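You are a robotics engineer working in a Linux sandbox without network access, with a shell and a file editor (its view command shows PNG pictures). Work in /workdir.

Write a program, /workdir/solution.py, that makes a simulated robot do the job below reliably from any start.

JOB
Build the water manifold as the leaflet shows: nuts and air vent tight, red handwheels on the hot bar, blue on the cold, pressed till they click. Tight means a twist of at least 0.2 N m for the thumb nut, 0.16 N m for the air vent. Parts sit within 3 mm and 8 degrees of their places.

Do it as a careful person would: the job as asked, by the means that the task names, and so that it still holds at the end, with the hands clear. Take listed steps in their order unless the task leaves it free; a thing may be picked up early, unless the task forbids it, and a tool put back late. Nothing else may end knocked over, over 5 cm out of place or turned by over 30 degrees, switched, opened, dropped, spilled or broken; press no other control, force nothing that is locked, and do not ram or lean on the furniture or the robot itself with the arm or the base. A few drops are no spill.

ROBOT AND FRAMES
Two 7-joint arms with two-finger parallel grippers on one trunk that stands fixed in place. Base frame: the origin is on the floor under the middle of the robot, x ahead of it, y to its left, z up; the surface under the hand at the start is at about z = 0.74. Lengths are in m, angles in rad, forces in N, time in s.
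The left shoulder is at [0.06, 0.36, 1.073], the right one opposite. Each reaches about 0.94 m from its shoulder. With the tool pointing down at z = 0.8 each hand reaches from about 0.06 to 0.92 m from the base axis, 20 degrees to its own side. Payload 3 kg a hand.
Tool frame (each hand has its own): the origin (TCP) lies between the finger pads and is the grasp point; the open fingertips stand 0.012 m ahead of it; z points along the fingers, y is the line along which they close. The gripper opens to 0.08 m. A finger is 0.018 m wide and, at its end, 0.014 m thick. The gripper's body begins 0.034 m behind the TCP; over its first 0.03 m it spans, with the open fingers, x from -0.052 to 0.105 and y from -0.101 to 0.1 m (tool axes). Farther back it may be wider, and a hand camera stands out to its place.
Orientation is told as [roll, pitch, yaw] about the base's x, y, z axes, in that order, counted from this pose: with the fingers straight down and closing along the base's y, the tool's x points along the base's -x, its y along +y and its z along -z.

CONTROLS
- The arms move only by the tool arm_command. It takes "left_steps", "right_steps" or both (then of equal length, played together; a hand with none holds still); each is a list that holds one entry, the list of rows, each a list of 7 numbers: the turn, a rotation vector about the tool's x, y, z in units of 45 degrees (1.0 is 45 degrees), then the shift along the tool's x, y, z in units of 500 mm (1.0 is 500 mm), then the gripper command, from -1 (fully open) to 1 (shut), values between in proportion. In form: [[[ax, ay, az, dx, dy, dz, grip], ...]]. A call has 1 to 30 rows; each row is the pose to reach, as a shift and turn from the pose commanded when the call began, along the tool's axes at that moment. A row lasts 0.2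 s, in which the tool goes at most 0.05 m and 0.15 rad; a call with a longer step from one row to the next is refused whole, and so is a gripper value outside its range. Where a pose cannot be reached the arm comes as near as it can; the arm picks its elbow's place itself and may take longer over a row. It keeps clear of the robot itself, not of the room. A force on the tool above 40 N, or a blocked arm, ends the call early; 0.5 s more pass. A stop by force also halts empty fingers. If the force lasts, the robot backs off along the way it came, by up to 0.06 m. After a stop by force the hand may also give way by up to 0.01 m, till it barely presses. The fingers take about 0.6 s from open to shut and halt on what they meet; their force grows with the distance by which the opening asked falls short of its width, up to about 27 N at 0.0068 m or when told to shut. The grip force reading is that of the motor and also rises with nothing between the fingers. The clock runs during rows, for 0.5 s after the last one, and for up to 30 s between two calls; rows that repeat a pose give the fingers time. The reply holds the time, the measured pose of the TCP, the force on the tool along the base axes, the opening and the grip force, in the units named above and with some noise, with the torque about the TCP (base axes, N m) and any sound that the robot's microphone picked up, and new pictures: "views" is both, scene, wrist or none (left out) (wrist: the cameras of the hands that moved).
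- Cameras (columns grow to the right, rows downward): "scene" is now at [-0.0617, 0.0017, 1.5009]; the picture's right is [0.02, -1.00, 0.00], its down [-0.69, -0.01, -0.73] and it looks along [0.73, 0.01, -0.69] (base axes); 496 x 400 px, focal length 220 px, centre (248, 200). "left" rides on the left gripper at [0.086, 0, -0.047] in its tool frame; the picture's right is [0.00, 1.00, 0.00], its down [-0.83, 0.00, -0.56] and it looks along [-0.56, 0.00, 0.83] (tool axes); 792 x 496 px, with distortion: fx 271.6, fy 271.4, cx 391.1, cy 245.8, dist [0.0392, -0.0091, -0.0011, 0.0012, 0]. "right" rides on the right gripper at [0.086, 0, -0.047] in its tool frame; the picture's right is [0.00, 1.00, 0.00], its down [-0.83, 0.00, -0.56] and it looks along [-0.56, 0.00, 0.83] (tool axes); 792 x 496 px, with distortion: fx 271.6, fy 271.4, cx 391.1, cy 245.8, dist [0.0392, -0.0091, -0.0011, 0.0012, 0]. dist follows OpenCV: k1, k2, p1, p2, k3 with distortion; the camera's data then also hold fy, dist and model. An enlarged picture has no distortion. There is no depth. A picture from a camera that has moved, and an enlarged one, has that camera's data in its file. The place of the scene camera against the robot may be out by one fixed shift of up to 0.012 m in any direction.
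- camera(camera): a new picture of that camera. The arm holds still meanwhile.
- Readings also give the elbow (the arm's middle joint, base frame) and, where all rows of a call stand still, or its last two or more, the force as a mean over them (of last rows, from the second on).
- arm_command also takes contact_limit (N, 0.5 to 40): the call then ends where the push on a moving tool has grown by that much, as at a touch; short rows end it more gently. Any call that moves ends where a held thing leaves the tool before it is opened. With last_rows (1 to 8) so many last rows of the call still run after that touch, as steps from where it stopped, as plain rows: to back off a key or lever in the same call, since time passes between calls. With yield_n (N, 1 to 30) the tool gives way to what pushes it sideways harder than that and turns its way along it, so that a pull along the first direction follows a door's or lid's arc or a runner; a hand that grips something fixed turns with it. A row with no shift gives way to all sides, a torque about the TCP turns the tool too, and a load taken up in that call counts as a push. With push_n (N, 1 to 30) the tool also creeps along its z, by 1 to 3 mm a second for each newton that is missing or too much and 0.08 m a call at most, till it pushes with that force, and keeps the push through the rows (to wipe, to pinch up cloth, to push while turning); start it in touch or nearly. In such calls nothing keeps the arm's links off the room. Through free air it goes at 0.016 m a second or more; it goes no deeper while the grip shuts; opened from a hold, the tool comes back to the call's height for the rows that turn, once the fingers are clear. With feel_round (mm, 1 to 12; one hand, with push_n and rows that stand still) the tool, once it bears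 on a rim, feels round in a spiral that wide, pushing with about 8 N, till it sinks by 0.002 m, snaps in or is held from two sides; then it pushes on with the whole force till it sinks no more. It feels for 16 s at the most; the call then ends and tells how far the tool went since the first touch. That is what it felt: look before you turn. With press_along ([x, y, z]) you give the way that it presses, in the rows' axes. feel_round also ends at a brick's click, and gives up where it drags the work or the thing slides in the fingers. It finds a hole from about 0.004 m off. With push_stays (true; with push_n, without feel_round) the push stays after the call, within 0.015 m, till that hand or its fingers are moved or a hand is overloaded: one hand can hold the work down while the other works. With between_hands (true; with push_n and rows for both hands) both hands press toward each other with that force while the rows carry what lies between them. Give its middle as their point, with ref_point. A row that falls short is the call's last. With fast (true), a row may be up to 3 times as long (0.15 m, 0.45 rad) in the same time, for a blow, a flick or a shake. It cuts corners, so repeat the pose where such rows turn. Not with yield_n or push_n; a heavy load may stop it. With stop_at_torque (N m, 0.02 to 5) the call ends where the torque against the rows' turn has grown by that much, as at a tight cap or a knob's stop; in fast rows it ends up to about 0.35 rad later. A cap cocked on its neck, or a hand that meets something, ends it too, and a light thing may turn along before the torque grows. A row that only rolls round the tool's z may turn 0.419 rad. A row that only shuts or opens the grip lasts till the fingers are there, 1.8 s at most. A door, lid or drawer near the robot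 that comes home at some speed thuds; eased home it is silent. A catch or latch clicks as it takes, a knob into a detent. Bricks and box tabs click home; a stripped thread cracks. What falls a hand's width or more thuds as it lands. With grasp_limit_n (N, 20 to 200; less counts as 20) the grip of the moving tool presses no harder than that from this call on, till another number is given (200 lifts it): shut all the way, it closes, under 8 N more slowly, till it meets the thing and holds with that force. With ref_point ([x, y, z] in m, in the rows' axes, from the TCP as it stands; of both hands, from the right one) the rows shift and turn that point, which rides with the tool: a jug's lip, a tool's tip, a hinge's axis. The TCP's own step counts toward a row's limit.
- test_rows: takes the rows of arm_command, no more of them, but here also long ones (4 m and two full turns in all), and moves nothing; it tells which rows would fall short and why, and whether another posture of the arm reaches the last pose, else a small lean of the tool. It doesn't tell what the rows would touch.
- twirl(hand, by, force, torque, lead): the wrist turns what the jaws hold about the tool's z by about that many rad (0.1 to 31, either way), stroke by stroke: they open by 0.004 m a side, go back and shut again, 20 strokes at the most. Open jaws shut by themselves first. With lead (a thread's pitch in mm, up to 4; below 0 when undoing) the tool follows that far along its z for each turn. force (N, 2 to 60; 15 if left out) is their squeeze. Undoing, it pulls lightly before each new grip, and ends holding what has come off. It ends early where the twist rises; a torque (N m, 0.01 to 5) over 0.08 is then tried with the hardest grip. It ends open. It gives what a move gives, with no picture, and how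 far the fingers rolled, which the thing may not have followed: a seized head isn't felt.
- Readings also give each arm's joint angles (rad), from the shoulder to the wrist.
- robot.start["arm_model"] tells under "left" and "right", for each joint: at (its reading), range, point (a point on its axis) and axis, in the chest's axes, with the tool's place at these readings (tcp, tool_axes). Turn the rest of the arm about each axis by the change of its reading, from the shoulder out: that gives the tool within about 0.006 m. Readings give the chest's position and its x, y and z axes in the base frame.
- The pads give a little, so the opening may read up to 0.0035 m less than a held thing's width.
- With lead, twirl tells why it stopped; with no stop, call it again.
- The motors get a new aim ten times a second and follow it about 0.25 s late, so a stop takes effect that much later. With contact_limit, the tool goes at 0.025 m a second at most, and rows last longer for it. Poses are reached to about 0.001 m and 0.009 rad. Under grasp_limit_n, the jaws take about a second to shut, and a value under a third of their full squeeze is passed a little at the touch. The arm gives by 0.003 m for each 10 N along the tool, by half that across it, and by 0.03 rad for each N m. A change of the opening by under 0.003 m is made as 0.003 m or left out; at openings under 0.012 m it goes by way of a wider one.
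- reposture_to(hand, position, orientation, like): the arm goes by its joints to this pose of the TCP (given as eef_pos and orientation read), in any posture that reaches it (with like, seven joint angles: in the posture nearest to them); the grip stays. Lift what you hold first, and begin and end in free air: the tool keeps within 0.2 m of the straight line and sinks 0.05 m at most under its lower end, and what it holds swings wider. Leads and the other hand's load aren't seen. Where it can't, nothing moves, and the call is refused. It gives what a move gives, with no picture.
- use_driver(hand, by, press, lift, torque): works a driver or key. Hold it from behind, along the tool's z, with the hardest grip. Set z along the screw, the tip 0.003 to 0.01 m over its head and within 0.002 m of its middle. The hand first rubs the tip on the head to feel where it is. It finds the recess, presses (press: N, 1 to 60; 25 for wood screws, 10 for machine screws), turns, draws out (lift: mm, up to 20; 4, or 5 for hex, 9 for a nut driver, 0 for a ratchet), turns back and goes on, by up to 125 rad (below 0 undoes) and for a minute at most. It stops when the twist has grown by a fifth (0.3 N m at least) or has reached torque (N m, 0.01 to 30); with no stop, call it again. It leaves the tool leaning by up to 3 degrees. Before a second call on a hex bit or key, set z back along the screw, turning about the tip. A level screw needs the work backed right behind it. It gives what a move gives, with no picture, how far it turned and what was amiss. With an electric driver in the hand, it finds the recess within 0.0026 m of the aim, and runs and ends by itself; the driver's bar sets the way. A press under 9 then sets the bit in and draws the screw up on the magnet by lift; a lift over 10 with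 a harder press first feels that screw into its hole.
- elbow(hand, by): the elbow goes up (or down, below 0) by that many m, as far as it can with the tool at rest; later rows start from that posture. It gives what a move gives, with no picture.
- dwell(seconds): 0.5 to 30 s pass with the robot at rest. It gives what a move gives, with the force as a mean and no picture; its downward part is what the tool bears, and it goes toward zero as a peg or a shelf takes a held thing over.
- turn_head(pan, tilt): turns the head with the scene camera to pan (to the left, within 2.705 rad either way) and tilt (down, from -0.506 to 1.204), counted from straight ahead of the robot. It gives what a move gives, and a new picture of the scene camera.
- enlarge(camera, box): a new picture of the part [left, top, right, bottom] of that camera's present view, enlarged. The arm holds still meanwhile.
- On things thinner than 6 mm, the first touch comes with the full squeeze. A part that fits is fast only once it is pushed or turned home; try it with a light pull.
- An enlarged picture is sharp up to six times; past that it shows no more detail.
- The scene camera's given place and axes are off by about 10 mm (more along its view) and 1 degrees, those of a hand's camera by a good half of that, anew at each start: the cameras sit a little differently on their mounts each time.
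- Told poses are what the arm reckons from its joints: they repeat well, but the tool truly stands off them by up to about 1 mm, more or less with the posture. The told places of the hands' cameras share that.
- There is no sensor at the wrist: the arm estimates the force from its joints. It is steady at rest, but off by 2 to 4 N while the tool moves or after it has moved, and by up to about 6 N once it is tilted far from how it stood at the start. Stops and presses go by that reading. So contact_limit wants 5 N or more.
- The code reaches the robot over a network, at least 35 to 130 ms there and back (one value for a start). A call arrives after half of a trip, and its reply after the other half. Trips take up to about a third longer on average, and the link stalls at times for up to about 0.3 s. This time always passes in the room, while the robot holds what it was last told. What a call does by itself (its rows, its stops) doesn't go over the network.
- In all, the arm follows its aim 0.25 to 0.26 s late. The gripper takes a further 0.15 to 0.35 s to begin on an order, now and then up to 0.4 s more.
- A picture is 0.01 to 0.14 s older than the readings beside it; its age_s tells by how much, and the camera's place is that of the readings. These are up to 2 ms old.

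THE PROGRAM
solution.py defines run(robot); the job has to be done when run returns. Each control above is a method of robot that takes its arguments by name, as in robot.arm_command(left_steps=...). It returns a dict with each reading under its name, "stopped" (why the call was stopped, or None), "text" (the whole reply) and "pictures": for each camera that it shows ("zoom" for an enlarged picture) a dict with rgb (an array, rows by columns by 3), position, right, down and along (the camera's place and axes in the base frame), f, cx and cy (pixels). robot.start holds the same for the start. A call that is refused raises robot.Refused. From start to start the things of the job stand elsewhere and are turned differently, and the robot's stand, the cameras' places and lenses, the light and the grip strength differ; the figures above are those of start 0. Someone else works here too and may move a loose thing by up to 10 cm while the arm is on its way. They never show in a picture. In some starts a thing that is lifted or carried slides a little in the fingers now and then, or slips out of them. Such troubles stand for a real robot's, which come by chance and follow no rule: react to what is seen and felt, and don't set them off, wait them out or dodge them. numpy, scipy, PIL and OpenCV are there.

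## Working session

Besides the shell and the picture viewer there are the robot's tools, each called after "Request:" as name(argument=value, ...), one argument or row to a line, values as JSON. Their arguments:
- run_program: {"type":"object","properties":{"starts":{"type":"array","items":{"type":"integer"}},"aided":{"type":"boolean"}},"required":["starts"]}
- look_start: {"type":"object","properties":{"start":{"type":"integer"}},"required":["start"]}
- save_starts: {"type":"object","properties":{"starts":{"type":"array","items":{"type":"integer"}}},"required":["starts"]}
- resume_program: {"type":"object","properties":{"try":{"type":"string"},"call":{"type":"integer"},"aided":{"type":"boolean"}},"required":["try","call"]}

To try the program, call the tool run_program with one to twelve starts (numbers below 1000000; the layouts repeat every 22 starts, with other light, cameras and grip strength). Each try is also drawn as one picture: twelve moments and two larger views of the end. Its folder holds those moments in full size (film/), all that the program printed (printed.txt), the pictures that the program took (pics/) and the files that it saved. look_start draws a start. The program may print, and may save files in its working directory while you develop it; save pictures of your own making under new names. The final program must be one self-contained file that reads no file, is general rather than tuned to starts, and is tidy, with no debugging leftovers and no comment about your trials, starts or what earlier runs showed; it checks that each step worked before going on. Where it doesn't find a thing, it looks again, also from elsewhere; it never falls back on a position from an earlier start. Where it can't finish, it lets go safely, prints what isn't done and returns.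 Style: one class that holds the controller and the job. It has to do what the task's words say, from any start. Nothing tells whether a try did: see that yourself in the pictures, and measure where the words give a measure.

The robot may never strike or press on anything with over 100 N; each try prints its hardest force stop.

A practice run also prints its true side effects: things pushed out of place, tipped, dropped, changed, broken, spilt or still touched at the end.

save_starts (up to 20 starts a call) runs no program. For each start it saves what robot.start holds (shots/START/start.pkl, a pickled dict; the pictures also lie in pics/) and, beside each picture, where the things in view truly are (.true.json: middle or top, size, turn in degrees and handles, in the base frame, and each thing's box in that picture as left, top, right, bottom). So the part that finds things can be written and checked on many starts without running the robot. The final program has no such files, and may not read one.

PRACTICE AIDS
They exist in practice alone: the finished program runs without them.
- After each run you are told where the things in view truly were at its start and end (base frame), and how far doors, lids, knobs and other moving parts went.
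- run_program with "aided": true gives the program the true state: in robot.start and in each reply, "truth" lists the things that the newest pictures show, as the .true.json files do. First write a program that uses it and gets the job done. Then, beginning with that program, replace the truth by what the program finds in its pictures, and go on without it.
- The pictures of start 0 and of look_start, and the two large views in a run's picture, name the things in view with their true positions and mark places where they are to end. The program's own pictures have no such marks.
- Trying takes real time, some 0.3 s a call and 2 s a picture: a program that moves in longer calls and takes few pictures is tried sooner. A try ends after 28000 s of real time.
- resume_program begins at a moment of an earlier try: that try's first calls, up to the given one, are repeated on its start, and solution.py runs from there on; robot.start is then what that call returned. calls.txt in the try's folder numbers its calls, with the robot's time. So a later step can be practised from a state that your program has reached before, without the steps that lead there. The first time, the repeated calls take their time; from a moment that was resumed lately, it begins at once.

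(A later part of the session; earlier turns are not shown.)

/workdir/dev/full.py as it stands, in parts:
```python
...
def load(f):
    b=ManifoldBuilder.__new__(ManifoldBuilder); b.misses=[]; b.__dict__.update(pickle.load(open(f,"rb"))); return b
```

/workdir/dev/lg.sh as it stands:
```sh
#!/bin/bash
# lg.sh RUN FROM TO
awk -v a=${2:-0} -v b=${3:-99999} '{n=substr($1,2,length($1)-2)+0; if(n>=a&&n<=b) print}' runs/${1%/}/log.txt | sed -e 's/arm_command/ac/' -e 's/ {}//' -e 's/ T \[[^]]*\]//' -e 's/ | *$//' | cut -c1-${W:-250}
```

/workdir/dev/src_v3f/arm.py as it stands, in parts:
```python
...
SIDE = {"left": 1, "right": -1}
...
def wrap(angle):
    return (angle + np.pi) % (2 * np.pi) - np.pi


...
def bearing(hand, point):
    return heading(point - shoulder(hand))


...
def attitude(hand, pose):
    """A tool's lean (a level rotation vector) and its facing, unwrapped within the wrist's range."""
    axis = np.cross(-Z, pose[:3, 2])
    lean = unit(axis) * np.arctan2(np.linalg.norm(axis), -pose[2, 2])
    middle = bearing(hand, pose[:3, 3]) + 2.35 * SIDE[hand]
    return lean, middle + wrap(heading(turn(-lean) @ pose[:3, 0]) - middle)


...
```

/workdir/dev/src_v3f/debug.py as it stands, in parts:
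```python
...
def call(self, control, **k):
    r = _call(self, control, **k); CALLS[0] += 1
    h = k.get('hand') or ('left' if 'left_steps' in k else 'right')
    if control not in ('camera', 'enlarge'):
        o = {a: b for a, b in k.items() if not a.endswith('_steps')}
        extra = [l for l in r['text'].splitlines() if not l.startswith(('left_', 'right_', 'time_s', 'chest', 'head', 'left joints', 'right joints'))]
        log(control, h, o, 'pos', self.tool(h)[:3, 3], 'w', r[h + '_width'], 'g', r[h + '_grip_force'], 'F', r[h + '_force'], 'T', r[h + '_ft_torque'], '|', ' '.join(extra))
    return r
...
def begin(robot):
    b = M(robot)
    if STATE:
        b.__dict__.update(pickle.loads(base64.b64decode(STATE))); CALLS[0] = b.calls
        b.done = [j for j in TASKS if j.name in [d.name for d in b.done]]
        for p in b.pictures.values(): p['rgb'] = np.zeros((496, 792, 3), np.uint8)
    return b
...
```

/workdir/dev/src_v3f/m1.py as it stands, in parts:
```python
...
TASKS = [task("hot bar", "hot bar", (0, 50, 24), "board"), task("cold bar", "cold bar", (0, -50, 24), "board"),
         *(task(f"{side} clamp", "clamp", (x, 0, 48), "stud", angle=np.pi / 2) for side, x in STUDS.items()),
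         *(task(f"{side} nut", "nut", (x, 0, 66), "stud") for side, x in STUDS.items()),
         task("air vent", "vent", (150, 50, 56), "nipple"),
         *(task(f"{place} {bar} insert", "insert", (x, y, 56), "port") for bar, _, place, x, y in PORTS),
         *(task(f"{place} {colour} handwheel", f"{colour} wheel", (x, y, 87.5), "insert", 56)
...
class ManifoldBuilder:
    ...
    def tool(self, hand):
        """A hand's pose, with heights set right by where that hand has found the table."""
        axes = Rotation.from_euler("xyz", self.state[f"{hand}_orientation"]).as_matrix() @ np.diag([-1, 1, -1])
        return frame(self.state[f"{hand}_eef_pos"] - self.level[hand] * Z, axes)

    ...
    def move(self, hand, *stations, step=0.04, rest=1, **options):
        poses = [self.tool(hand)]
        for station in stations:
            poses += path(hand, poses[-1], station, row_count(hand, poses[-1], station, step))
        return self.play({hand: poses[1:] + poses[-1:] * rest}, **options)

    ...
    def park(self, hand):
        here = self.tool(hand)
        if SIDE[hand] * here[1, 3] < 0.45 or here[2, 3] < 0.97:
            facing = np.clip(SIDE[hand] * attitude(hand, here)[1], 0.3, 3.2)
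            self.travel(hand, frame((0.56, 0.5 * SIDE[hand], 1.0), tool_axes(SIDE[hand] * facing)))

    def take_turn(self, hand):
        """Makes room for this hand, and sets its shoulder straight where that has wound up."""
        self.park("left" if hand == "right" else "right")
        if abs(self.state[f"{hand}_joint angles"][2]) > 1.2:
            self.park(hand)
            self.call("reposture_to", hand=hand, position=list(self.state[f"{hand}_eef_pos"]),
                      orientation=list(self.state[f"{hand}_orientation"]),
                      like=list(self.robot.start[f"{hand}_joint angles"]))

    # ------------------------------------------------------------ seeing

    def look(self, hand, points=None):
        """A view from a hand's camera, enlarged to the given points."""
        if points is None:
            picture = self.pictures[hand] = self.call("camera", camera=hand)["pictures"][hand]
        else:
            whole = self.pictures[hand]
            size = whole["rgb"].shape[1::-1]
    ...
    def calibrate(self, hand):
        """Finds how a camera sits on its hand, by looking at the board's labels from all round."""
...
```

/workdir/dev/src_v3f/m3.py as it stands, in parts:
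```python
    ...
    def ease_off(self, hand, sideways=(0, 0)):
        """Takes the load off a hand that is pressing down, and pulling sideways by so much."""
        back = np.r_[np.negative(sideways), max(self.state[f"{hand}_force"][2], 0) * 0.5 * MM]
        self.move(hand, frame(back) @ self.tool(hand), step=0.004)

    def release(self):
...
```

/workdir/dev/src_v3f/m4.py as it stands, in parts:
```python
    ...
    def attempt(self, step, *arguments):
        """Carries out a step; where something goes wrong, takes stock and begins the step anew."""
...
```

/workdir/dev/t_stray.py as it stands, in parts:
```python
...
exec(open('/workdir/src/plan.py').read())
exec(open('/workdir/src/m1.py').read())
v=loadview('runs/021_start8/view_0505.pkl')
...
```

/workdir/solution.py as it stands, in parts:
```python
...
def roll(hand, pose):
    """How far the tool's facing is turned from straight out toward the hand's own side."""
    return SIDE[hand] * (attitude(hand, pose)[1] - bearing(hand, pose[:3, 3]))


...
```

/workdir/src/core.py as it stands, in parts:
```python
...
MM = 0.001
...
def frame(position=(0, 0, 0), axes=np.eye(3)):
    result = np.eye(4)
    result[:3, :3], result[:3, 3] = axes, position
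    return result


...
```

View /workdir/v/a.png

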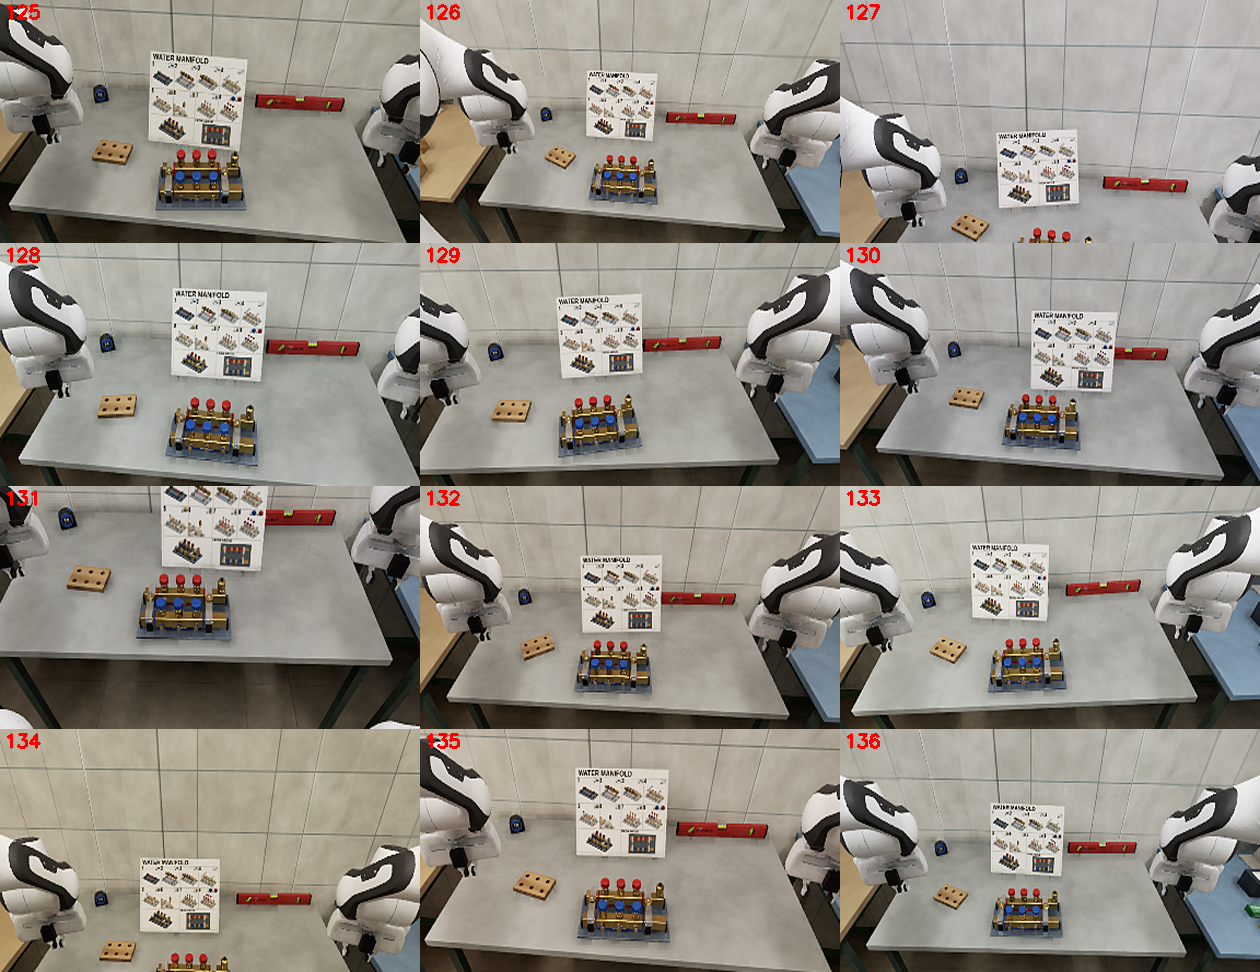

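```bash
cd /workdir; for s in 128 132 134; do echo == $s; grep -B7 -A1 -m1 "passed its limit" runs/038_start$s/log.txt | sed -e 's/arm_command/ac/' -e 's/ {}//' -e 's/ T \[[^]]*\]//' | cut -c1-190; done; W=190 dev/lg.sh 038_start128 70 92
```

```text
== 128
[440] ac left pos [0.6531 0.1253 0.8396] w 0.0118 g 0.3 F [-2.8, 0.8, 12.5] | 
[441] ac left pos [0.6533 0.125  0.8392] w 0.0118 g 0.2 F [-3.8, 1.1, 16.0] | 
[442] ac left pos [0.6532 0.1253 0.8362] w 0.0118 g 0.3 F [-1.1, 1.3, 14.8] | 
[443] ac left pos [0.6532 0.1253 0.8342] w 0.0118 g 0.2 F [-0.8, 1.1, 16.0] | 
[444] ac left pos [0.6532 0.1253 0.8342] w 0.0118 g 0.1 F [-2.5, 0.6, 22.0] | 
[445] ac left pos [0.653  0.1253 0.8342] w 0.0118 g 0.7 F [-4.0, 1.9, 25.5] | 
[446] ac left pos [0.6531 0.1253 0.8342] w 0.0118 g 0.0 F [-3.8, 2.7, 31.7] | 
[447] ac left pos [0.6532 0.1254 0.8344] w 0.0118 g 0.3 F [-0.8, 0.6, 0.9] | stops so far: 1, the hardest at 40 N stopped in row 6 (left hand): the force on the tool passed its limit at 40 N
[448] ac left pos [0.6527 0.1253 0.9004] w 0.0118 g 0.0 F [-1.9, 0.2, 0.1] | stops so far: 1, the hardest at 40 N
== 132
[624] ac left pos [0.7538 0.0735 0.8389] w 0.0121 g 0.8 F [-1.3, -1.9, 14.8] | 
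[625] ac left pos [0.7541 0.0734 0.8375] w 0.0121 g 1.0 F [-1.0, -4.1, 15.3] | 
[626] ac left pos [0.7541 0.0737 0.8356] w 0.0121 g 0.8 F [1.0, -3.0, 16.8] | 
[627] ac left pos [0.7542 0.0735 0.8339] w 0.0121 g 0.9 F [3.0, -4.1, 15.6] | 
[628] ac left pos [0.7542 0.0736 0.8339] w 0.0121 g 0.1 F [0.7, -5.4, 20.5] | 
[629] ac left pos [0.754  0.0735 0.8339] w 0.0121 g 0.6 F [3.8, -5.1, 24.5] | 
[630] ac left pos [0.754  0.0735 0.8339] w 0.0121 g 0.8 F [1.3, -3.8, 29.4] | 
[631] ac left pos [0.7541 0.0729 0.8342] w 0.0119 g 0.1 F [0.7, -3.5, 0.8] | stops so far: 1, the hardest at 40 N stopped in row 5 (left hand): the force on the tool passed its limit at 40 N
[632] ac left pos [0.754  0.0731 0.9   ] w 0.0119 g 0.1 F [-1.2, -4.5, 1.3] | stops so far: 1, the hardest at 40 N
== 134
[446] ac left pos [0.654  0.1232 0.8396] w 0.0122 g 1.1 F [-0.9, 3.6, 11.6] | 
[447] ac left pos [0.6541 0.123  0.8385] w 0.0122 g 0.8 F [-1.6, 2.1, 13.8] | 
[448] ac left pos [0.6536 0.1232 0.836 ] w 0.0122 g 0.5 F [1.0, 0.3, 13.5] | 
[449] ac left pos [0.6535 0.1231 0.8343] w 0.0122 g 1.0 F [0.9, -1.8, 15.5] | 
[450] ac left pos [0.6536 0.1231 0.8343] w 0.0122 g 0.4 F [-1.9, -1.0, 22.5] | 
[451] ac left pos [0.6536 0.1231 0.8343] w 0.0122 g 0.6 F [-2.6, -2.4, 25.9] | 
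[452] ac left pos [0.6536 0.1231 0.8343] w 0.0122 g 0.1 F [-5.9, -1.1, 32.9] | 
[453] ac left pos [0.6538 0.1229 0.8345] w 0.012 g 0.0 F [0.2, 0.0, 0.5] | stops so far: 1, the hardest at 40 N stopped in row 6 (left hand): the force on the tool passed its limit at 40 N (
[454] ac left pos [0.6538 0.1234 0.9001] w 0.012 g 0.1 F [-1.1, 0.0, -2.3] | stops so far: 1, the hardest at 40 N
[70] ac left pos [0.8217 0.2843 0.9299] w 0.08 g 0.0 F [-1.0, 2.3, -0.4]
[71]   fit hot bar [0.8111 0.2946 0.7396] d [ 0.16  1.21 -0.37] turn [ 0.  0. -0.] sup 0.84
[72] ac left pos [0.8315 0.2951 0.7976] w 0.0539 g 0.0 F [-1.2, 1.9, 0.5]
[73]   fit hot bar [0.8109 0.2952 0.7395] d [-0.16  0.56 -0.48] turn [ 0.     0.    -0.001] sup 0.74
[74] ac left {'contact_limit': 10} pos [0.832  0.2939 0.7613] w 0.0539 g 0.1 F [-1.1, -0.2, 0.5]
[75] ac left pos [0.832  0.2941 0.7612] w 0.0319 g 39.0 F [-2.3, 0.5, 0.5]
[76]   fit hot bar [0.8109 0.2948 0.7392] d [-0.16  0.42 -0.75] turn [ 0.     0.001 -0.   ] sup 0.65
[76]   fit hot bar [0.811  0.2949 0.7393] d [-0.1   0.5  -0.65] turn [-0.    -0.003  0.   ] sup 0.65
[77] ac left pos [0.8319 0.2943 0.7794] w 0.0319 g 39.3 F [0.0, 1.1, -5.3]
[78] ac left pos [0.7576 0.0787 0.8153] w 0.0319 g 39.0 F [-1.2, 1.9, -6.0]
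[79] ac left pos [0.7554 0.0664 0.8151] w 0.0319 g 39.2 F [-1.0, 1.0, -5.9] | left hand out of reach, approached as far as the arm can: row 1 (row 1: joint 1, 2 at its end (1 is at the shoul
[80]   fit hot bar [0.7562 0.0873 0.793 ] d [ 0.36 -0.02 -0.84] turn [ 0.003 -0.    -0.   ] sup 0.65
[80]   fit hot bar [0.7565 0.0875 0.794 ] d [0.68 0.19 0.13] turn [-0.013  0.     0.   ] sup 0.62
[81] ac left pos [0.7558 0.0655 0.8157] w 0.0319 g 38.9 F [-1.7, 1.0, -5.4] | left hand out of reach, approached as far as the arm can: row 1 (row 1: joint 1 at its end (1 is at the shoulder
[82] ac left pos [0.7552 0.0655 0.8146] w 0.0319 g 39.4 F [-1.3, 0.8, -5.2] | left hand out of reach, approached as far as the arm can: row 1 (row 1: joint 1 at its end (1 is at the shoulder
[83] ac left pos [0.7542 0.0645 0.8136] w 0.0319 g 39.5 F [-1.6, 0.2, -4.8] | left hand out of reach, approached as far as the arm can: row 1 (row 1: joint 1, 2 at its end (1 is at the shoul
[83] TROUBLE the left hand does not reach its place
[84] ac left pos [0.7542 0.0643 0.8136] w 0.0319 g 38.8 F [-1.6, 0.2, -4.8]
[85] ac left pos [0.7548 0.0641 0.8321] w 0.0319 g 39.0 F [-2.5, 0.7, -6.8]
[86] ac left pos [0.8118 0.289  0.7748] w 0.0319 g 38.7 F [-1.1, 0.5, -6.9]
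[87]   fit hot bar [0.791  0.2896 0.7528] d [ 0.03  0.46 -0.74] turn [-0.    -0.002  0.   ] sup 0.66
[87]   fit hot bar [0.7893 0.29   0.7532] d [-1.59  0.82 -0.35] turn [ 0.     0.037 -0.   ] sup 0.62
[88] ac left {'contact_limit': 6} pos [0.812  0.289  0.7612] w 0.0319 g 39.3 F [-2.6, 1.8, -4.3] | stopped in row 9 (left hand): the force on the tool changed by as much as was asked; the co
[88] > lower -0.0
[89] ac left pos [0.812  0.2889 0.7612] w 0.0539 g 0.1 F [-1.6, 1.5, 0.0]
[90] ac left pos [0.812  0.2884 0.9007] w 0.0539 g 0.1 F [-1.0, -0.4, 0.0]
[91] ac left pos [0.5599 0.502  0.9993] w 0.0539 g 0.1 F [-1.2, 1.3, 0.1]
[92] ac right pos [0.6599 0.0638 1.0337] w 0.08 g 0.0 F [1.4, 1.7, 1.3]
```

```bash
cd /workdir && grep -c reposture runs/038_*/calls.txt runs/037*/calls.txt | tr '\n' ' '; echo; grep -n reposture runs/038_*/calls.txt | cut -c1-200 | head; grep -l "out of reach" runs/03[28]_*/log.txt; grep -h "out of reach" runs/03[28]_*/log.txt | sed -e 's/ T \[[^]]*\]//' | cut -c1-330 | head -20; sed -n 1,40p src/debug.py | cut -c1-260; python3 - <<'E'
import pickle,glob
for f in sorted(glob.glob('/workdir/runs/038_start128/state_*'))[:3]:
    s=pickle.load(open(f,'rb')); print(f, s['state']['left_joint angles'], s['state']['left_elbow'], s['state']['left_eef_pos'])
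s=pickle.load(open(sorted(glob.glob('/workdir/shots/*/start.pkl'))[0],'rb'))
print([j['range'] for j in s['arm_model']['left']['joints']] if 'joints' in s['arm_model']['left'] else s['arm_model']['left'])
E
```

```text
runs/038_start125/calls.txt:12 runs/038_start126/calls.txt:0 runs/038_start127/calls.txt:1 runs/038_start128/calls.txt:3 runs/038_start129/calls.txt:0 runs/038_start130/calls.txt:0 runs/038_start131/calls.txt:3 runs/038_start132/calls.txt:0 runs/038_start133/calls.txt:0 runs/038_start134/calls.txt:0 runs/038_start135/calls.txt:0 runs/038_start136/calls.txt:3 runs/037_start124/calls.txt:0 
runs/038_start125/calls.txt:80:80 151.4 s reposture_to
runs/038_start125/calls.txt:84:84 160.4 s reposture_to
runs/038_start125/calls.txt:129:129 248.5 s reposture_to
runs/038_start125/calls.txt:132:132 262.4 s reposture_to
runs/038_start125/calls.txt:136:136 275.0 s reposture_to
runs/038_start125/calls.txt:153:153 307.5 s reposture_to
runs/038_start125/calls.txt:156:156 318.9 s reposture_to
runs/038_start125/calls.txt:160:160 334.4 s reposture_to
runs/038_start125/calls.txt:171:171 354.7 s reposture_to
runs/038_start125/calls.txt:174:174 368.1 s reposture_to
runs/038_start125/log.txt
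runs/038_start128/log.txt
runs/038_start136/log.txt
[96] arm_command left {} pos [0.7454 0.0547 0.8122] w 0.0321 g 34.5 F [-0.4, 0.6, -4.8] | left hand out of reach, approached as far as the arm can: row 1 (row 1: joint 1 at its end (1 is at the shoulder); short by 0.004 m and 0.0 rad)
[99] arm_command left {'contact_limit': 10} pos [0.7455 0.054  0.8075] w 0.0321 g 35.0 F [-0.3, 0.3, -5.9] | left hand out of reach, approached as far as the arm can: row 2 (row 2: joint 1, 2 at its end (1 is at the shoulder); short by 0.003 m and 0.0 rad)
[66] arm_command left {} pos [0.7469 0.0545 0.9025] w 0.08 g 0.0 F [-1.8, 1.6, -0.7] | left hand out of reach, approached as far as the arm can: row 13 (row 13: joint 1 at its end (1 is at the shoulder); short by 0.013 m and 0.035 rad)
[79] arm_command left {} pos [0.7554 0.0664 0.8151] w 0.0319 g 39.2 F [-1.0, 1.0, -5.9] | left hand out of reach, approached as far as the arm can: row 1 (row 1: joint 1, 2 at its end (1 is at the shoulder); short by 0.007 m and 0.0 rad)
[81] arm_command left {} pos [0.7558 0.0655 0.8157] w 0.0319 g 38.9 F [-1.7, 1.0, -5.4] | left hand out of reach, approached as far as the arm can: row 1 (row 1: joint 1 at its end (1 is at the shoulder); short by 0.025 m and 0.0 rad)
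[82] arm_command left {} pos [0.7552 0.0655 0.8146] w 0.0319 g 39.4 F [-1.3, 0.8, -5.2] | left hand out of reach, approached as far as the arm can: row 1 (row 1: joint 1 at its end (1 is at the shoulder); short by 0.024 m and 0.0 rad)
[83] arm_command left {} pos [0.7542 0.0645 0.8136] w 0.0319 g 39.5 F [-1.6, 0.2, -4.8] | left hand out of reach, approached as far as the arm can: row 1 (row 1: joint 1, 2 at its end (1 is at the shoulder); short by 0.024 m and 0.0 rad)
[66] arm_command left {} pos [0.75   0.0582 0.9033] w 0.0799 g 0.2 F [-0.8, -1.5, 1.4] | left hand out of reach, approached as far as the arm can: row 13 (row 13: joint 1 at its end (1 is at the shoulder); short by 0.011 m and 0.035 rad)
import pickle, base64, traceback, time
np.set_printoptions(precision=4, suppress=True, linewidth=200)
LOG = open('log.txt', 'w'); CALLS = [0]; PICS = [0]; QUIET = [0]
M = ManifoldBuilder
def log(*a):
    print(f'[{CALLS[0]}]', *a, file=LOG, flush=True)
_call = M.call
def call(self, control, **k):
    r = _call(self, control, **k); CALLS[0] += 1
    h = k.get('hand') or ('left' if 'left_steps' in k else 'right')
    if control not in ('camera', 'enlarge'):
        o = {a: b for a, b in k.items() if not a.endswith('_steps')}
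        extra = [l for l in r['text'].splitlines() if not l.startswith(('left_', 'right_', 'time_s', 'chest', 'head', 'left joints', 'right joints'))]
        log(control, h, o, 'pos', self.tool(h)[:3, 3], 'w', r[h + '_width'], 'g', r[h + '_grip_force'], 'F', r[h + '_force'], 'T', r[h + '_ft_torque'], '|', ' '.join(extra))
    return r
M.call = call
def snap(self, name):
    d = {k: v for k, v in vars(self).items() if k not in ('robot', 'state', 'pictures') and not callable(v)}
    pickle.dump(dict(d, calls=CALLS[0], pictures={h: dict(f=p['f'], cx=p['cx'], cy=p['cy']) for h, p in self.pictures.items()}), open(f'state_{CALLS[0]:04d}_{name}.pkl', 'wb'))
def begin(robot):
    b = M(robot)
    if STATE:
        b.__dict__.update(pickle.loads(base64.b64decode(STATE))); CALLS[0] = b.calls
        b.done = [j for j in TASKS if j.name in [d.name for d in b.done]]
        for p in b.pictures.values(): p['rgb'] = np.zeros((496, 792, 3), np.uint8)
    return b
def keep(view, name):
    d = {k: v for k, v in vars(view).items() if k not in ('tint', 'blockers', 'rgb')}
    d['png'] = cv2.imencode('.png', view.rgb)[1]
    pickle.dump(d, open(f'view_{name}.pkl', 'wb'))
def overlay(view, body, p, blockers=()):
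    im = view.rgb.copy()
    for q in project(view, outline(view, body, p, blockers)[0][::4]): cv2.circle(im, tuple((q * 8).astype(int)), 6, (0, 255, 0), -1, cv2.LINE_AA, 3)
    PICS[0] += 1; cv2.imwrite(f'fit_{CALLS[0]:04d}_{PICS[0]}.jpg', im[..., ::-1])
def quiet(f, *a, **k):
    QUIET[0] += 1
    try: return f(*a, **k)
    finally: QUIET[0] -= 1
_fit = fit
def fit(views, body, pose, slack, blockers=(), pivot=None):Traceback (most recent call last):
  File "<stdin>", line 3, in <module>
KeyError: 'state'
```

```bash
cd /workdir; python3 - <<'E'
import pickle,glob,numpy as np
for f in sorted(glob.glob('/workdir/shots/*/start.pkl'),key=lambda f:int(f.split('/')[-2])):
    s=pickle.load(open(f,'rb')); print(f.split('/')[-2], np.round(s['left_joint angles'],2), np.round(s['right_joint angles'],2))
m=s['arm_model']['left']; print(m.keys() if isinstance(m,dict) else type(m)); 
for h in ('left','right'):
    m=s['arm_model'][h]
    js=m['joints'] if 'joints' in m else [v for v in m.values() if isinstance(v,dict) and 'range' in v]
    print([j['range'] for j in js])
E
for s in 125 127 128 131 136; do grep reposture runs/038_start$s/log.txt | sed -e 's/ w 0.*//' | cut -c1-230 | head -3; done; cat dev/d_post.py; grep -v arm_command runs/036_start5/log.txt | head -5; cat runs/036_start5/printed.txt | head -40
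```

```text
0 [0.13 0.   0.08 2.25 0.   0.88 0.21] [ 0.25  0.08  0.08  2.04 -0.01  1.02  0.34]
1 [ 0.1   0.08  0.05  1.97 -0.    1.09  0.15] [ 0.14  0.16  0.08  1.87 -0.02  1.1   0.22]
2 [ 0.2  -0.31  0.16  2.35  0.05  1.1   0.32] [ 0.14 -0.24  0.13  2.32  0.04  1.06  0.25]
3 [ 0.28 -0.23  0.12  2.36  0.03  1.01  0.39] [ 0.2  -0.22  0.12  2.48  0.03  0.87  0.3 ]
4 [ 0.07 -0.2   0.09  2.34  0.02  1.    0.15] [ 0.32 -0.07  0.08  2.19  0.01  1.02  0.4 ]
5 [-0.8  -0.35  0.    2.52  0.    0.97 -0.79] [ 0.13 -0.21  0.12  2.37  0.03  0.98  0.23]
6 [ 0.11 -0.11  0.11  2.26  0.02  1.    0.22] [ 0.22 -0.03  0.13  2.15  0.    1.01  0.34]
7 [-0.83  0.06  0.04  2.18 -0.    0.9  -0.79] [ 0.14 -0.23  0.13  2.27  0.03  1.1   0.25]
8 [ 0.13 -0.42  0.16  2.47  0.08  1.08  0.24] [ 0.16 -0.12  0.1   2.34  0.01  0.92  0.25]
9 [-0.81 -0.35  0.    2.53  0.    0.96 -0.8 ] [ 0.32 -0.07  0.08  2.13  0.01  1.08  0.4 ]
10 [-0.02 -0.13  0.06  2.15  0.01  1.12  0.04] [ 0.16 -0.18  0.1   2.41  0.02  0.9   0.24]
11 [ 0.09 -0.08  0.07  2.35  0.01  0.86  0.16] [ 0.2  -0.11  0.08  2.26  0.01  0.99  0.28]
12 [-0.8  -0.35  0.    2.52  0.    0.97 -0.8 ] [ 0.1  -0.01  0.09  2.24  0.    0.91  0.19]
13 [ 0.12 -0.13  0.11  2.34  0.02  0.93  0.22] [ 0.26 -0.11  0.1   2.18  0.01  1.07  0.35]
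14 [ 0.15 -0.26  0.13  2.35  0.04  1.05  0.26] [ 0.09 -0.06  0.09  2.09  0.01  1.12  0.18]
15 [ 0.16 -0.1   0.1   2.18  0.01  1.07  0.26] [ 0.15 -0.2   0.12  2.36  0.03  0.97  0.24]
16 [ 0.09 -0.3   0.12  2.46  0.04  0.99  0.18] [ 0.35 -0.02  0.11  2.22  0.    0.95  0.46]
17 [ 0.14 -0.13  0.11  2.29  0.02  0.98  0.24] [ 0.2  -0.38  0.13  2.41  0.05  1.11  0.3 ]
18 [ 0.21 -0.23  0.1   2.36  0.03  1.01  0.29] [ 0.11  0.16  0.09  2.05 -0.02  0.93  0.2 ]
19 [0.09 0.12 0.01 2.12 0.   0.91 0.1 ] [ 0.11 -0.28  0.14  2.3   0.04  1.12  0.22]
20 [ 0.24 -0.24  0.13  2.36  0.04  1.02  0.34] [ 0.16 -0.29  0.16  2.28  0.05  1.14  0.29]
21 [0.16 0.   0.1  2.13 0.   1.01 0.26] [ 0.17 -0.2   0.12  2.35  0.03  0.99  0.27]
22 [ 0.12  0.07  0.05  1.9  -0.    1.17  0.17] [ 0.32 -0.1   0.09  2.22  0.01  1.02  0.4 ]
23 [0.03 0.02 0.   2.17 0.   0.95 0.03] [ 0.14  0.18  0.08  2.02 -0.02  0.94  0.23]
dict_keys(['at', 'range', 'point', 'axis', 'slides', 'tcp', 'tool_axes'])
[]
[]
[80] reposture_to left {'hand': 'left', 'position': [0.5609, 0.5013, 1.0008], 'orientation': [0.0, 0.002, -2.842], 'like': [0.103, -0.096, 0.084, 2.375, 0.01, 0.86, 0.18]} pos [0.5609 0.5014 1.0008]
[84] reposture_to left {'hand': 'left', 'position': [0.5593, 0.4997, 0.9982], 'orientation': [0.004, 0.002, -1.473], 'like': [0.103, -0.096, 0.084, 2.375, 0.01, 0.86, 0.18]} pos [0.5592 0.5007 0.9985]
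[129] reposture_to left {'hand': 'left', 'position': [0.5597, 0.4985, 0.9989], 'orientation': [0.002, -0.004, -1.472], 'like': [0.103, -0.096, 0.084, 2.375, 0.01, 0.86, 0.18]} pos [0.5597 0.4986 0.999 ]
[80] reposture_to left {'hand': 'left', 'position': [0.559, 0.501, 1.001], 'orientation': [-0.005, 0.002, -2.84], 'like': [0.103, 0.042, 0.087, 2.183, -0.005, 0.915, 0.192]} pos [0.5592 0.5012 1.0003]
[65] reposture_to left {'hand': 'left', 'position': [0.5597, 0.5008, 1.0001], 'orientation': [0.0, 0.002, -2.838], 'like': [0.087, 0.15, 0.094, 1.916, -0.017, 1.075, 0.187]} pos [0.5602 0.5003 0.9994]
[69] reposture_to left {'hand': 'left', 'position': [0.5589, 0.4998, 1.0016], 'orientation': [0.0, -0.002, -1.626], 'like': [0.087, 0.15, 0.094, 1.916, -0.017, 1.075, 0.187]} pos [0.5589 0.4998 1.0013]
[97] reposture_to left {'hand': 'left', 'position': [0.5609, 0.5013, 0.9996], 'orientation': [0.0, 0.0, -0.01], 'like': [0.087, 0.15, 0.094, 1.916, -0.017, 1.075, 0.187]} pos [0.5612 0.501  0.999 ]
[77] reposture_to left {'hand': 'left', 'position': [0.5599, 0.4993, 0.9992], 'orientation': [0.005, 0.0, -2.845], 'like': [-0.805, 0.065, 0.016, 2.187, -0.002, 0.89, -0.787]} pos [0.5599 0.4996 0.999 ]
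[81] reposture_to left {'hand': 'left', 'position': [0.5607, 0.5008, 0.9998], 'orientation': [0.002, 0.002, -2.844], 'like': [-0.805, 0.065, 0.016, 2.187, -0.002, 0.89, -0.787]} pos [0.5606 0.5008 0.9996]
[123] reposture_to left {'hand': 'left', 'position': [0.5609, 0.5006, 0.9984], 'orientation': [-0.003, -0.005, -1.568], 'like': [-0.805, 0.065, 0.016, 2.187, -0.002, 0.89, -0.787]} pos [0.5612 0.5004 0.9987]
[65] reposture_to left {'hand': 'left', 'position': [0.56, 0.501, 0.9986], 'orientation': [-0.002, 0.0, -2.842], 'like': [0.112, 0.117, 0.07, 1.868, -0.009, 1.157, 0.185]} pos [0.5601 0.5011 0.9985]
[69] reposture_to left {'hand': 'left', 'position': [0.5607, 0.5005, 0.9993], 'orientation': [-0.002, -0.002, -1.592], 'like': [0.112, 0.117, 0.07, 1.868, -0.009, 1.157, 0.185]} pos [0.5607 0.5007 0.9994]
[82] reposture_to left {'hand': 'left', 'position': [0.5609, 0.5008, 0.9997], 'orientation': [-0.001, 0.003, -0.031], 'like': [0.112, 0.117, 0.07, 1.868, -0.009, 1.157, 0.185]} pos [0.5612 0.5011 0.9995]
def run(robot):
    b = begin(robot); rng = np.random.default_rng(1); b.look = lambda *a: None
    def show(hand, tag): log('J', hand, tag, np.round(b.state[hand + '_joint angles'], 2), b.state[hand + '_elbow'])
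    log('J range', [j['range'] for j in robot.start['arm_model']['right']['joints']] if 'joints' in robot.start['arm_model']['right'] else str(robot.start['arm_model']['right'])[:900])
    for i in range(14):
        look = LOOKOUTS[i % 7]; hand = 'left' if look[1] > 0.1 else 'right'
        b.overview(*look); show(hand, 'over')
        for k in range(2):
            place = np.array([rng.uniform(0.58, 0.92), rng.uniform(-0.45, 0.5), TABLE]); hand = 'left' if place[1] > 0.05 else 'right'
            for facing, tilt, slant in ((0, 0.3, 0.0), (2.8, 0.0, 0.5)):
                b.close_up(hand, 'nut', frame(place), 0.035, bearing(hand, place) + SIDE[hand] * facing, tilt, slant); show(hand, f'close{facing}')
    for hand in SIDE:
        b.park(hand); show(hand, 'parked')
        r = b.call('reposture_to', hand=hand, position=list(b.state[hand + '_eef_pos']), orientation=list(b.state[hand + '_orientation']), like=list(robot.start[hand + '_joint angles'])); show(hand, f'repost {r["time_s"]}')
[0] J range {'at': [0.13195, -0.20944, 0.11868, 2.36928, 0.0295, 0.9807, 0.23108], 'range': [[-2.86234, 2.86234], [-1.72788, 1.72788], [-2.86234, 2.86234], [0.10472, 3.03687], [-2.86234, 2.86234], [-0.57596, 3.12414], [-3.64774, 2.07694]], 'point': [[0.06, -0.36, 0.0], [0.06, -0.36, 0.0], [-0.0051, -0.3686, 0.3091], [0.073, -0.3484, 0.3261], [0.4276, -0.2623, 0.1809], [0.4276, -0.2623, 0.1809], [0.5133, -0.2421, 0.0738]], 'axis': [[0.0, 0.0, 1.0], [-0.1316, 0.9913, 0.0], [-0.206, -0.0273, 0.9782], [-0.2455, 0.9691, -0.0246], [0.8085, 0.1907, -0.5567], [-0.2296, 0.9733, -0.0001], [-0.0002, -0.0002, -1.0]], 'slides': [False, False, False, False, False, False, False], 'tcp': [0.5133, -0.2421, -0.0262], 'tool_axes': [[-1.0, -0.0006, 0.0002], [-0.0006, 1.0, -0.0002], [-0.0002, -0.0002, -1.0]]}
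[3] J left over [-0.11  0.13  0.09  2.15 -0.01  0.47 -3.15] [0.182, 0.3659, 1.376]
[4] J left close0 [-0.18  0.38  0.04  2.13 -0.02  0.32 -3.13] [0.2521, 0.3912, 1.3351]
[6] J left close2.8 [ 0.22  0.75 -0.44  1.48  0.35  0.99 -0.52] [0.3309, 0.336, 1.2529]
[8] J left close0 [-0.17  0.11  0.01  2.57  0.01  0.16 -3.15] [0.1749, 0.379, 1.3781]
```

```bash
cd /workdir && grep " J " runs/036_start5/log.txt | tail -60 | cut -c1-110 | awk 'NR%3==0 || /parked|repost/'; W=200 dev/lg.sh 038_start128 52 69 | cut -c1-120
```

```text
[30] J left close0 [ 0.33  0.25 -0.22  2.36  0.19  0.24 -3.28] [0.213, 0.326, 1.3601]
[37] J right close2.8 [ 0.98  0.84 -0.64  1.42  0.54  1.05 -0.61] [0.257, -0.1558, 1.2339]
[41] J right close2.8 [ 1.2   0.7  -0.82  1.78  0.61  0.94 -0.7 ] [0.206, -0.1529, 1.2789]
[46] J left over [ 0.26  0.35 -0.5   1.87  0.44  0.6  -3.65] [0.2409, 0.3541, 1.3449]
[52] J left close0 [ 0.3   0.42 -0.46  2.13  0.45  0.36 -3.46] [0.2591, 0.337, 1.3311]
[59] J left close0 [ 0.42  0.84 -0.36  1.39  0.4   0.68 -3.35] [0.3341, 0.271, 1.226]
[65] J right close2.8 [ 0.83  1.01 -0.89  1.3   0.79  1.2  -0.69] [0.307, -0.186, 1.1961]
[70] J left close2.8 [ 0.85  0.78 -1.14  1.98  0.87  0.99 -0.87] [0.2789, 0.2239, 1.2731]
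[76] J right over [ 0.93  0.2  -0.81  2.13  0.19  0.48 -3.13] [0.1791, -0.2999, 1.3709]
[82] J left close0 [ 0.47  0.54 -0.55  1.98  0.58  0.44 -3.53] [0.278, 0.2991, 1.308]
[89] J left close0 [ 1.3   0.27 -0.71  2.4   0.56  0.27 -3.55] [0.1512, 0.2342, 1.3598]
[95] J right close2.8 [ 0.69  0.89 -0.95  1.58  0.79  1.09 -0.76] [0.3158, -0.2349, 1.2331]
[100] J left close2.8 [ 0.56  1.05 -0.9   1.22  0.81  1.22 -0.68] [0.3481, 0.255, 1.185]
[106] J right over [ 1.29  0.05 -0.95  2.27 -0.19  0.47 -2.64] [0.142, -0.3179, 1.386]
[112] J left close0 [ 0.69  0.45 -0.53  2.1   0.53  0.39 -3.51] [0.2429, 0.264, 1.326]
[116] J left close0 [ 0.53  0.11 -0.44  2.58  0.22  0.17 -3.31] [0.1709, 0.336, 1.3789]
[122] J left close2.8 [ 0.51  1.04 -0.73  1.1   0.66  1.21 -0.6 ] [0.3521, 0.2601, 1.1791]
[129] J left close2.8 [ 1.1   0.76 -1.11  1.97  0.85  0.97 -0.87] [0.2362, 0.176, 1.2779]
[133] J left parked [ 1.24  0.52 -1.6   2.23  0.62  1.02 -1.14] [0.1881, 0.2401, 1.3491]
[134] J left repost 431.9 [-0.13  0.   -0.14  2.26  0.    0.88 -0.7 ] [0.1401, 0.3829, 1.3891]
[135] J right parked [ 1.25  0.47 -1.6   2.24  0.57  1.   -1.  ] [0.183, -0.252, 1.3551]
[136] J right repost 437.3 [ 0.01  0.   -0.28  2.26  0.    0.88 -0.59] [0.141, -0.382, 1.3891]
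[52] > find_leaflet [1.0144 0.049 ] -0.04
[53] ac right pos [ 0.5606 -0.5005  0.9998] w 0.08 g 0.1 F [1.2, 0.3, 1.3]
[54] ac left pos [0.6899 0.3705 1.0334] w 0.08 g 0.1 F [-0.5, 0.7, 0.4]
[55]   spotted [('hot bar', 0.811, 0.294), ('holder', 0.815, 0.465), ('clamp', 0.718, 0.457), ('insert', 0.846, 0.419), 
[56] ac left pos [0.5594 0.501  1.0004] w 0.08 g 0.0 F [-2.1, 1.4, -0.5]
[57] ac right pos [ 0.6891 -0.2799  1.0334] w 0.08 g 0.0 F [0.3, -0.3, 1.5]
[58]   spotted [('hot bar', 0.811, 0.294), ('cold bar', 0.788, -0.185), ('holder', 0.815, 0.465), ('clamp', 0.718, 0.457
[58] ===== hot bar
[59] ac right pos [ 0.619  -0.1701  1.0337] w 0.08 g 0.0 F [1.4, -1.4, 1.2]
[60]   spotted [('hot bar', 0.811, 0.294), ('cold bar', 0.788, -0.185), ('holder', 0.815, 0.465), ('clamp', 0.718, 0.457
[60] > plan cold bar right grip 0 [ 0.7882 -0.1847  0.74  ] (0.0, 0.26) (0.0, 2.2) cost 1.9 LAST
[61] ac right pos [ 0.5608 -0.5009  1.0004] w 0.08 g 0.1 F [1.4, 0.9, -0.8]
[62] ac left pos [0.6193 0.2596 1.0328] w 0.08 g 0.1 F [-0.7, 1.7, -0.9]
[63]   spotted [('hot bar', 0.811, 0.293), ('cold bar', 0.788, -0.185), ('holder', 0.814, 0.465), ('clamp', 0.626, 0.446
[63] > plan hot bar left grip 1 [0.8109 0.2934 0.74  ] (0.0, 3.22) (0.0, 1.97) cost 4.8 LAST
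[64] ac left pos [0.5597 0.5008 0.9997] w 0.08 g 0.1 F [-1.6, -0.1, -1.2]
[65] reposture_to left {'hand': 'left', 'position': [0.5597, 0.5008, 1.0001], 'orientation': [0.0, 0.002, -2.838], 'like
[66] ac left pos [0.7469 0.0545 0.9025] w 0.08 g 0.0 F [-1.8, 1.6, -0.7] | left hand out of reach, approached as far as 
[67]   fit board [0.7017 0.0641 0.7393] d [ 0.32  0.18 -0.69] turn [0.    0.    0.006] sup 0.88
[68] ac left pos [0.5589 0.4998 1.0012] w 0.08 g 0.1 F [-1.7, 1.9, -0.8]
[69] reposture_to left {'hand': 'left', 'position': [0.5589, 0.4998, 1.0016], 'orientation': [0.0, -0.002, -1.626], 'lik
```

```bash
cd /workdir && python3 - <<'E'
s=open('src/debug.py').read()
s=s.replace("""'T', r[h + '_ft_torque'], '|',""","""'J', np.round(r[h + '_joint angles'], 2).tolist(), 'T', r[h + '_ft_torque'], '|',""")
open('src/debug.py','w').write(s)
s=open('src/m1.py').read()
old=s[s.index('        if abs(self.state[f"{hand}_joint angles"][2]) > 1.2:'):s.index('    # ------------------------------------------------------------ seeing')]
new='''        if abs(self.state[f"{hand}_joint angles"][2]) > 1.2:
            self.park(hand)
            position, orientation = self.state[f"{hand}_eef_pos"], self.state[f"{hand}_orientation"]
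            outward, yaw = bearing(hand, position), attitude(hand, self.tool(hand))[1] - np.pi * SIDE[hand]
            self.call("reposture_to", hand=hand, position=list(position), orientation=list(orientation),
                      like=[outward, 0.0, 0.0, 2.26, 0.0, 0.88, float(wrap(outward - yaw + np.pi / 4) - np.pi / 4)])

'''
open('src/m1.py','w').write(s.replace(old,new))
s=open('src/m3.py').read()
old='''        self.move(hand, frame(back) @ self.tool(hand), step=0.004)
'''
new='''        for share in (0.5, 0.5) if back[2] > 10 * MM else (1,):  # a large change of force at once would stop the arm
            self.move(hand, frame(share * back) @ self.tool(hand), step=0.004)
'''
assert old in s
open('src/m3.py','w').write(s.replace(old,new))
E
cat > dev/d_post2.py <<'E'
def run(robot):
    b = begin(robot)
    for hand in SIDE: b.calibrate(hand)
    b.attempt(b.set_up)
    for job in TASKS[:3]: b.attempt(b.install, job)
    raise SystemError('end of experiment')
E
python3 - <<'E'
import pickle,glob,numpy as np
for n in (0,5,7):
    s=pickle.load(open(f'/workdir/shots/{n}/start.pkl','rb'))
    for h in ('left','right'): print(n,h,s[h+'_eef_pos'],s[h+'_orientation'],s[h+'_joint angles'], s['arm_model'][h]['range'][6])
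E
```

```text
0 left [0.5695, 0.2532, 1.0024] [0.0, 0.0, 0.0] [0.126, 0.003, 0.08, 2.253, 0.0, 0.885, 0.208] [-3.64774, 2.07694]
0 right [0.5946, -0.1751, 1.0438] [0.0, -0.002, 0.0] [0.25, 0.079, 0.084, 2.044, -0.009, 1.018, 0.339] [-3.64774, 2.07694]
5 left [0.3541, 0.6591, 1.042] [0.0, 0.002, 0.0] [-0.796, -0.353, 0.002, 2.524, 0.0, 0.972, -0.794] [-3.64774, 2.07694]
5 right [0.5133, -0.2421, 1.0469] [0.0, 0.0, 0.0] [0.133, -0.209, 0.119, 2.37, 0.03, 0.981, 0.23] [-3.64774, 2.07694]
7 left [0.4399, 0.7451, 1.0023] [0.002, 0.0, 0.0] [-0.827, 0.059, 0.035, 2.183, -0.003, 0.897, -0.789] [-3.64774, 2.07694]
7 right [0.5178, -0.2318, 1.093] [0.0, 0.0, 0.0] [0.138, -0.234, 0.127, 2.271, 0.033, 1.105, 0.246] [-3.64774, 2.07694]
```

```bash
cd /workdir && python3 - <<'E'
s=open('src/m1.py').read()
old=s[s.index('        if abs(self.state[f"{hand}_joint angles"][2]) > 1.2:'):s.index('    # ------------------------------------------------------------ seeing')]
new='''        if abs(self.state[f"{hand}_joint angles"][2]) > 1.2:
            self.park(hand)
            here = self.tool(hand)
            straight = [-SIDE[hand] * bearing(hand, here[:3, 3]), 0, 0, 2.26, 0, 0.88, roll(hand, here) - np.pi]
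            self.call("reposture_to", hand=hand, position=list(self.state[f"{hand}_eef_pos"]),
                      orientation=list(self.state[f"{hand}_orientation"]), like=list(map(float, straight)))

'''
open('src/m1.py','w').write(s.replace(old,new))
E
sed -i '/raise SystemError/d' dev/d_post2.py; python3 mk.py dev dev/d_post2.py
```

```text
(no output)
```

Request:
run_program(
  starts=[128,125],
  aided=true,
)

```text
start 128: the program ran to its end; ended at 237 s after 128 calls; force stops 0; side effects: none; picture: runs/039_start128/film.png
truly, at the start (base frame, m): manifold mounting board middle [0.717, 0.042, 0.782], turned -98.0 degrees; hot manifold bar middle [0.827, 0.284, 0.763], turned -1.0 degrees; valve insert middle [0.782, 0.511, 0.763], turned -82.0 degrees; valve insert middle [0.789, 0.461, 0.763], turned -82.0 degrees; valve insert middle [0.796, 0.412, 0.763], turned -82.0 degrees; cold manifold bar middle [0.804, -0.194, 0.763], turned -1.0 degrees; valve insert middle [0.831, 0.518, 0.763], turned -82.0 degrees; valve insert middle [0.838, 0.468, 0.763], turned -82.0 degrees; valve insert middle [0.845, 0.419, 0.763], turned -82.0 degrees; clamp bar middle [0.718, 0.456, 0.749], turned 0.0 degrees; clamp bar middle [0.626, 0.445, 0.749], turned 18.0 degrees; red handwheel middle [0.896, -0.277, 0.748], turned -81.0 degrees; red handwheel middle [0.754, -0.319, 0.748], turned -79.0 degrees; red handwheel middle [0.875, -0.406, 0.748], turned -78.0 degrees; blue handwheel middle [0.82, -0.258, 0.748], turned -84.0 degrees; blue handwheel middle [0.854, -0.342, 0.748], turned -76.0 degrees
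truly, at the end (base frame, m): manifold mounting board middle [0.7, 0.047, 0.782], turned -92.0 degrees; hot manifold bar middle [0.741, 0.046, 0.787], turned -92.0 degrees; valve insert middle [0.782, 0.511, 0.763], turned -82.0 degrees; valve insert middle [0.789, 0.461, 0.763], turned -82.0 degrees; valve insert middle [0.796, 0.412, 0.763], turned -82.0 degrees; cold manifold bar middle [0.64, 0.049, 0.787], turned -92.0 degrees; valve insert middle [0.831, 0.518, 0.763], turned -82.0 degrees; valve insert middle [0.838, 0.468, 0.763], turned -82.0 degrees; valve insert middle [0.845, 0.419, 0.763], turned -82.0 degrees; clamp bar middle [0.718, 0.456, 0.749], turned 0.0 degrees; clamp bar middle [0.703, 0.168, 0.797], turned -92.0 degrees; red handwheel middle [0.896, -0.277, 0.748], turned -81.0 degrees; red handwheel middle [0.754, -0.319, 0.748], turned -79.0 degrees; red handwheel middle [0.875, -0.406, 0.748], turned -78.0 degrees; blue handwheel middle [0.82, -0.258, 0.748], turned -84.0 degrees; blue handwheel middle [0.854, -0.342, 0.748], turned -76.0 degrees

start 125: the program ran to its end; ended at 346 s after 169 calls; force stops 0; side effects: none; picture: runs/039_start125/film.png
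truly, at the start (base frame, m): manifold mounting board middle [0.714, 0.058, 0.782], turned -79.0 degrees; hot manifold bar middle [0.73, 0.299, 0.763], turned -2.0 degrees; valve insert middle [0.807, 0.507, 0.763], turned -93.0 degrees; valve insert middle [0.805, 0.457, 0.763], turned -93.0 degrees; valve insert middle [0.802, 0.407, 0.763], turned -93.0 degrees; cold manifold bar middle [0.746, -0.184, 0.763], turned -1.0 degrees; valve insert middle [0.857, 0.504, 0.763], turned -93.0 degrees; valve insert middle [0.855, 0.454, 0.763], turned -93.0 degrees; valve insert middle [0.852, 0.404, 0.763], turned -93.0 degrees; clamp bar middle [0.711, 0.445, 0.749], turned -3.0 degrees; clamp bar middle [0.616, 0.425, 0.749], turned -3.0 degrees; red handwheel middle [0.934, -0.259, 0.748], turned -65.0 degrees; red handwheel middle [0.843, -0.25, 0.748], turned -111.0 degrees; red handwheel middle [0.767, -0.436, 0.748], turned -106.0 degrees; blue handwheel middle [0.771, -0.282, 0.748], turned -82.0 degrees; blue handwheel middle [0.882, -0.348, 0.748], turned -96.0 degrees
truly, at the end (base frame, m): manifold mounting board middle [0.696, 0.054, 0.782], turned -84.0 degrees; hot manifold bar middle [0.737, 0.057, 0.787], turned -85.0 degrees; valve insert middle [0.807, 0.507, 0.763], turned -93.0 degrees; valve insert middle [0.805, 0.457, 0.763], turned -93.0 degrees; valve insert middle [0.802, 0.407, 0.763], turned -93.0 degrees; cold manifold bar middle [0.637, 0.049, 0.787], turned -84.0 degrees; valve insert middle [0.857, 0.504, 0.763], turned -93.0 degrees; valve insert middle [0.855, 0.454, 0.763], turned -93.0 degrees; valve insert middle [0.852, 0.404, 0.763], turned -93.0 degrees; clamp bar middle [0.711, 0.445, 0.749], turned -3.0 degrees; clamp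 bar middle [0.684, 0.175, 0.797], turned -85.0 degrees; red handwheel middle [0.934, -0.259, 0.748], turned -65.0 degrees; red handwheel middle [0.843, -0.25, 0.748], turned -111.0 degrees; red handwheel middle [0.767, -0.436, 0.748], turned -106.0 degrees; blue handwheel middle [0.771, -0.282, 0.748], turned -82.0 degrees; blue handwheel middle [0.882, -0.348, 0.748], turned -96.0 degrees
Trouble: the left hand was stopped on its way (stopped in row 24 (left hand): the held thing left the tool; the commanded pose is now the measured one).
```

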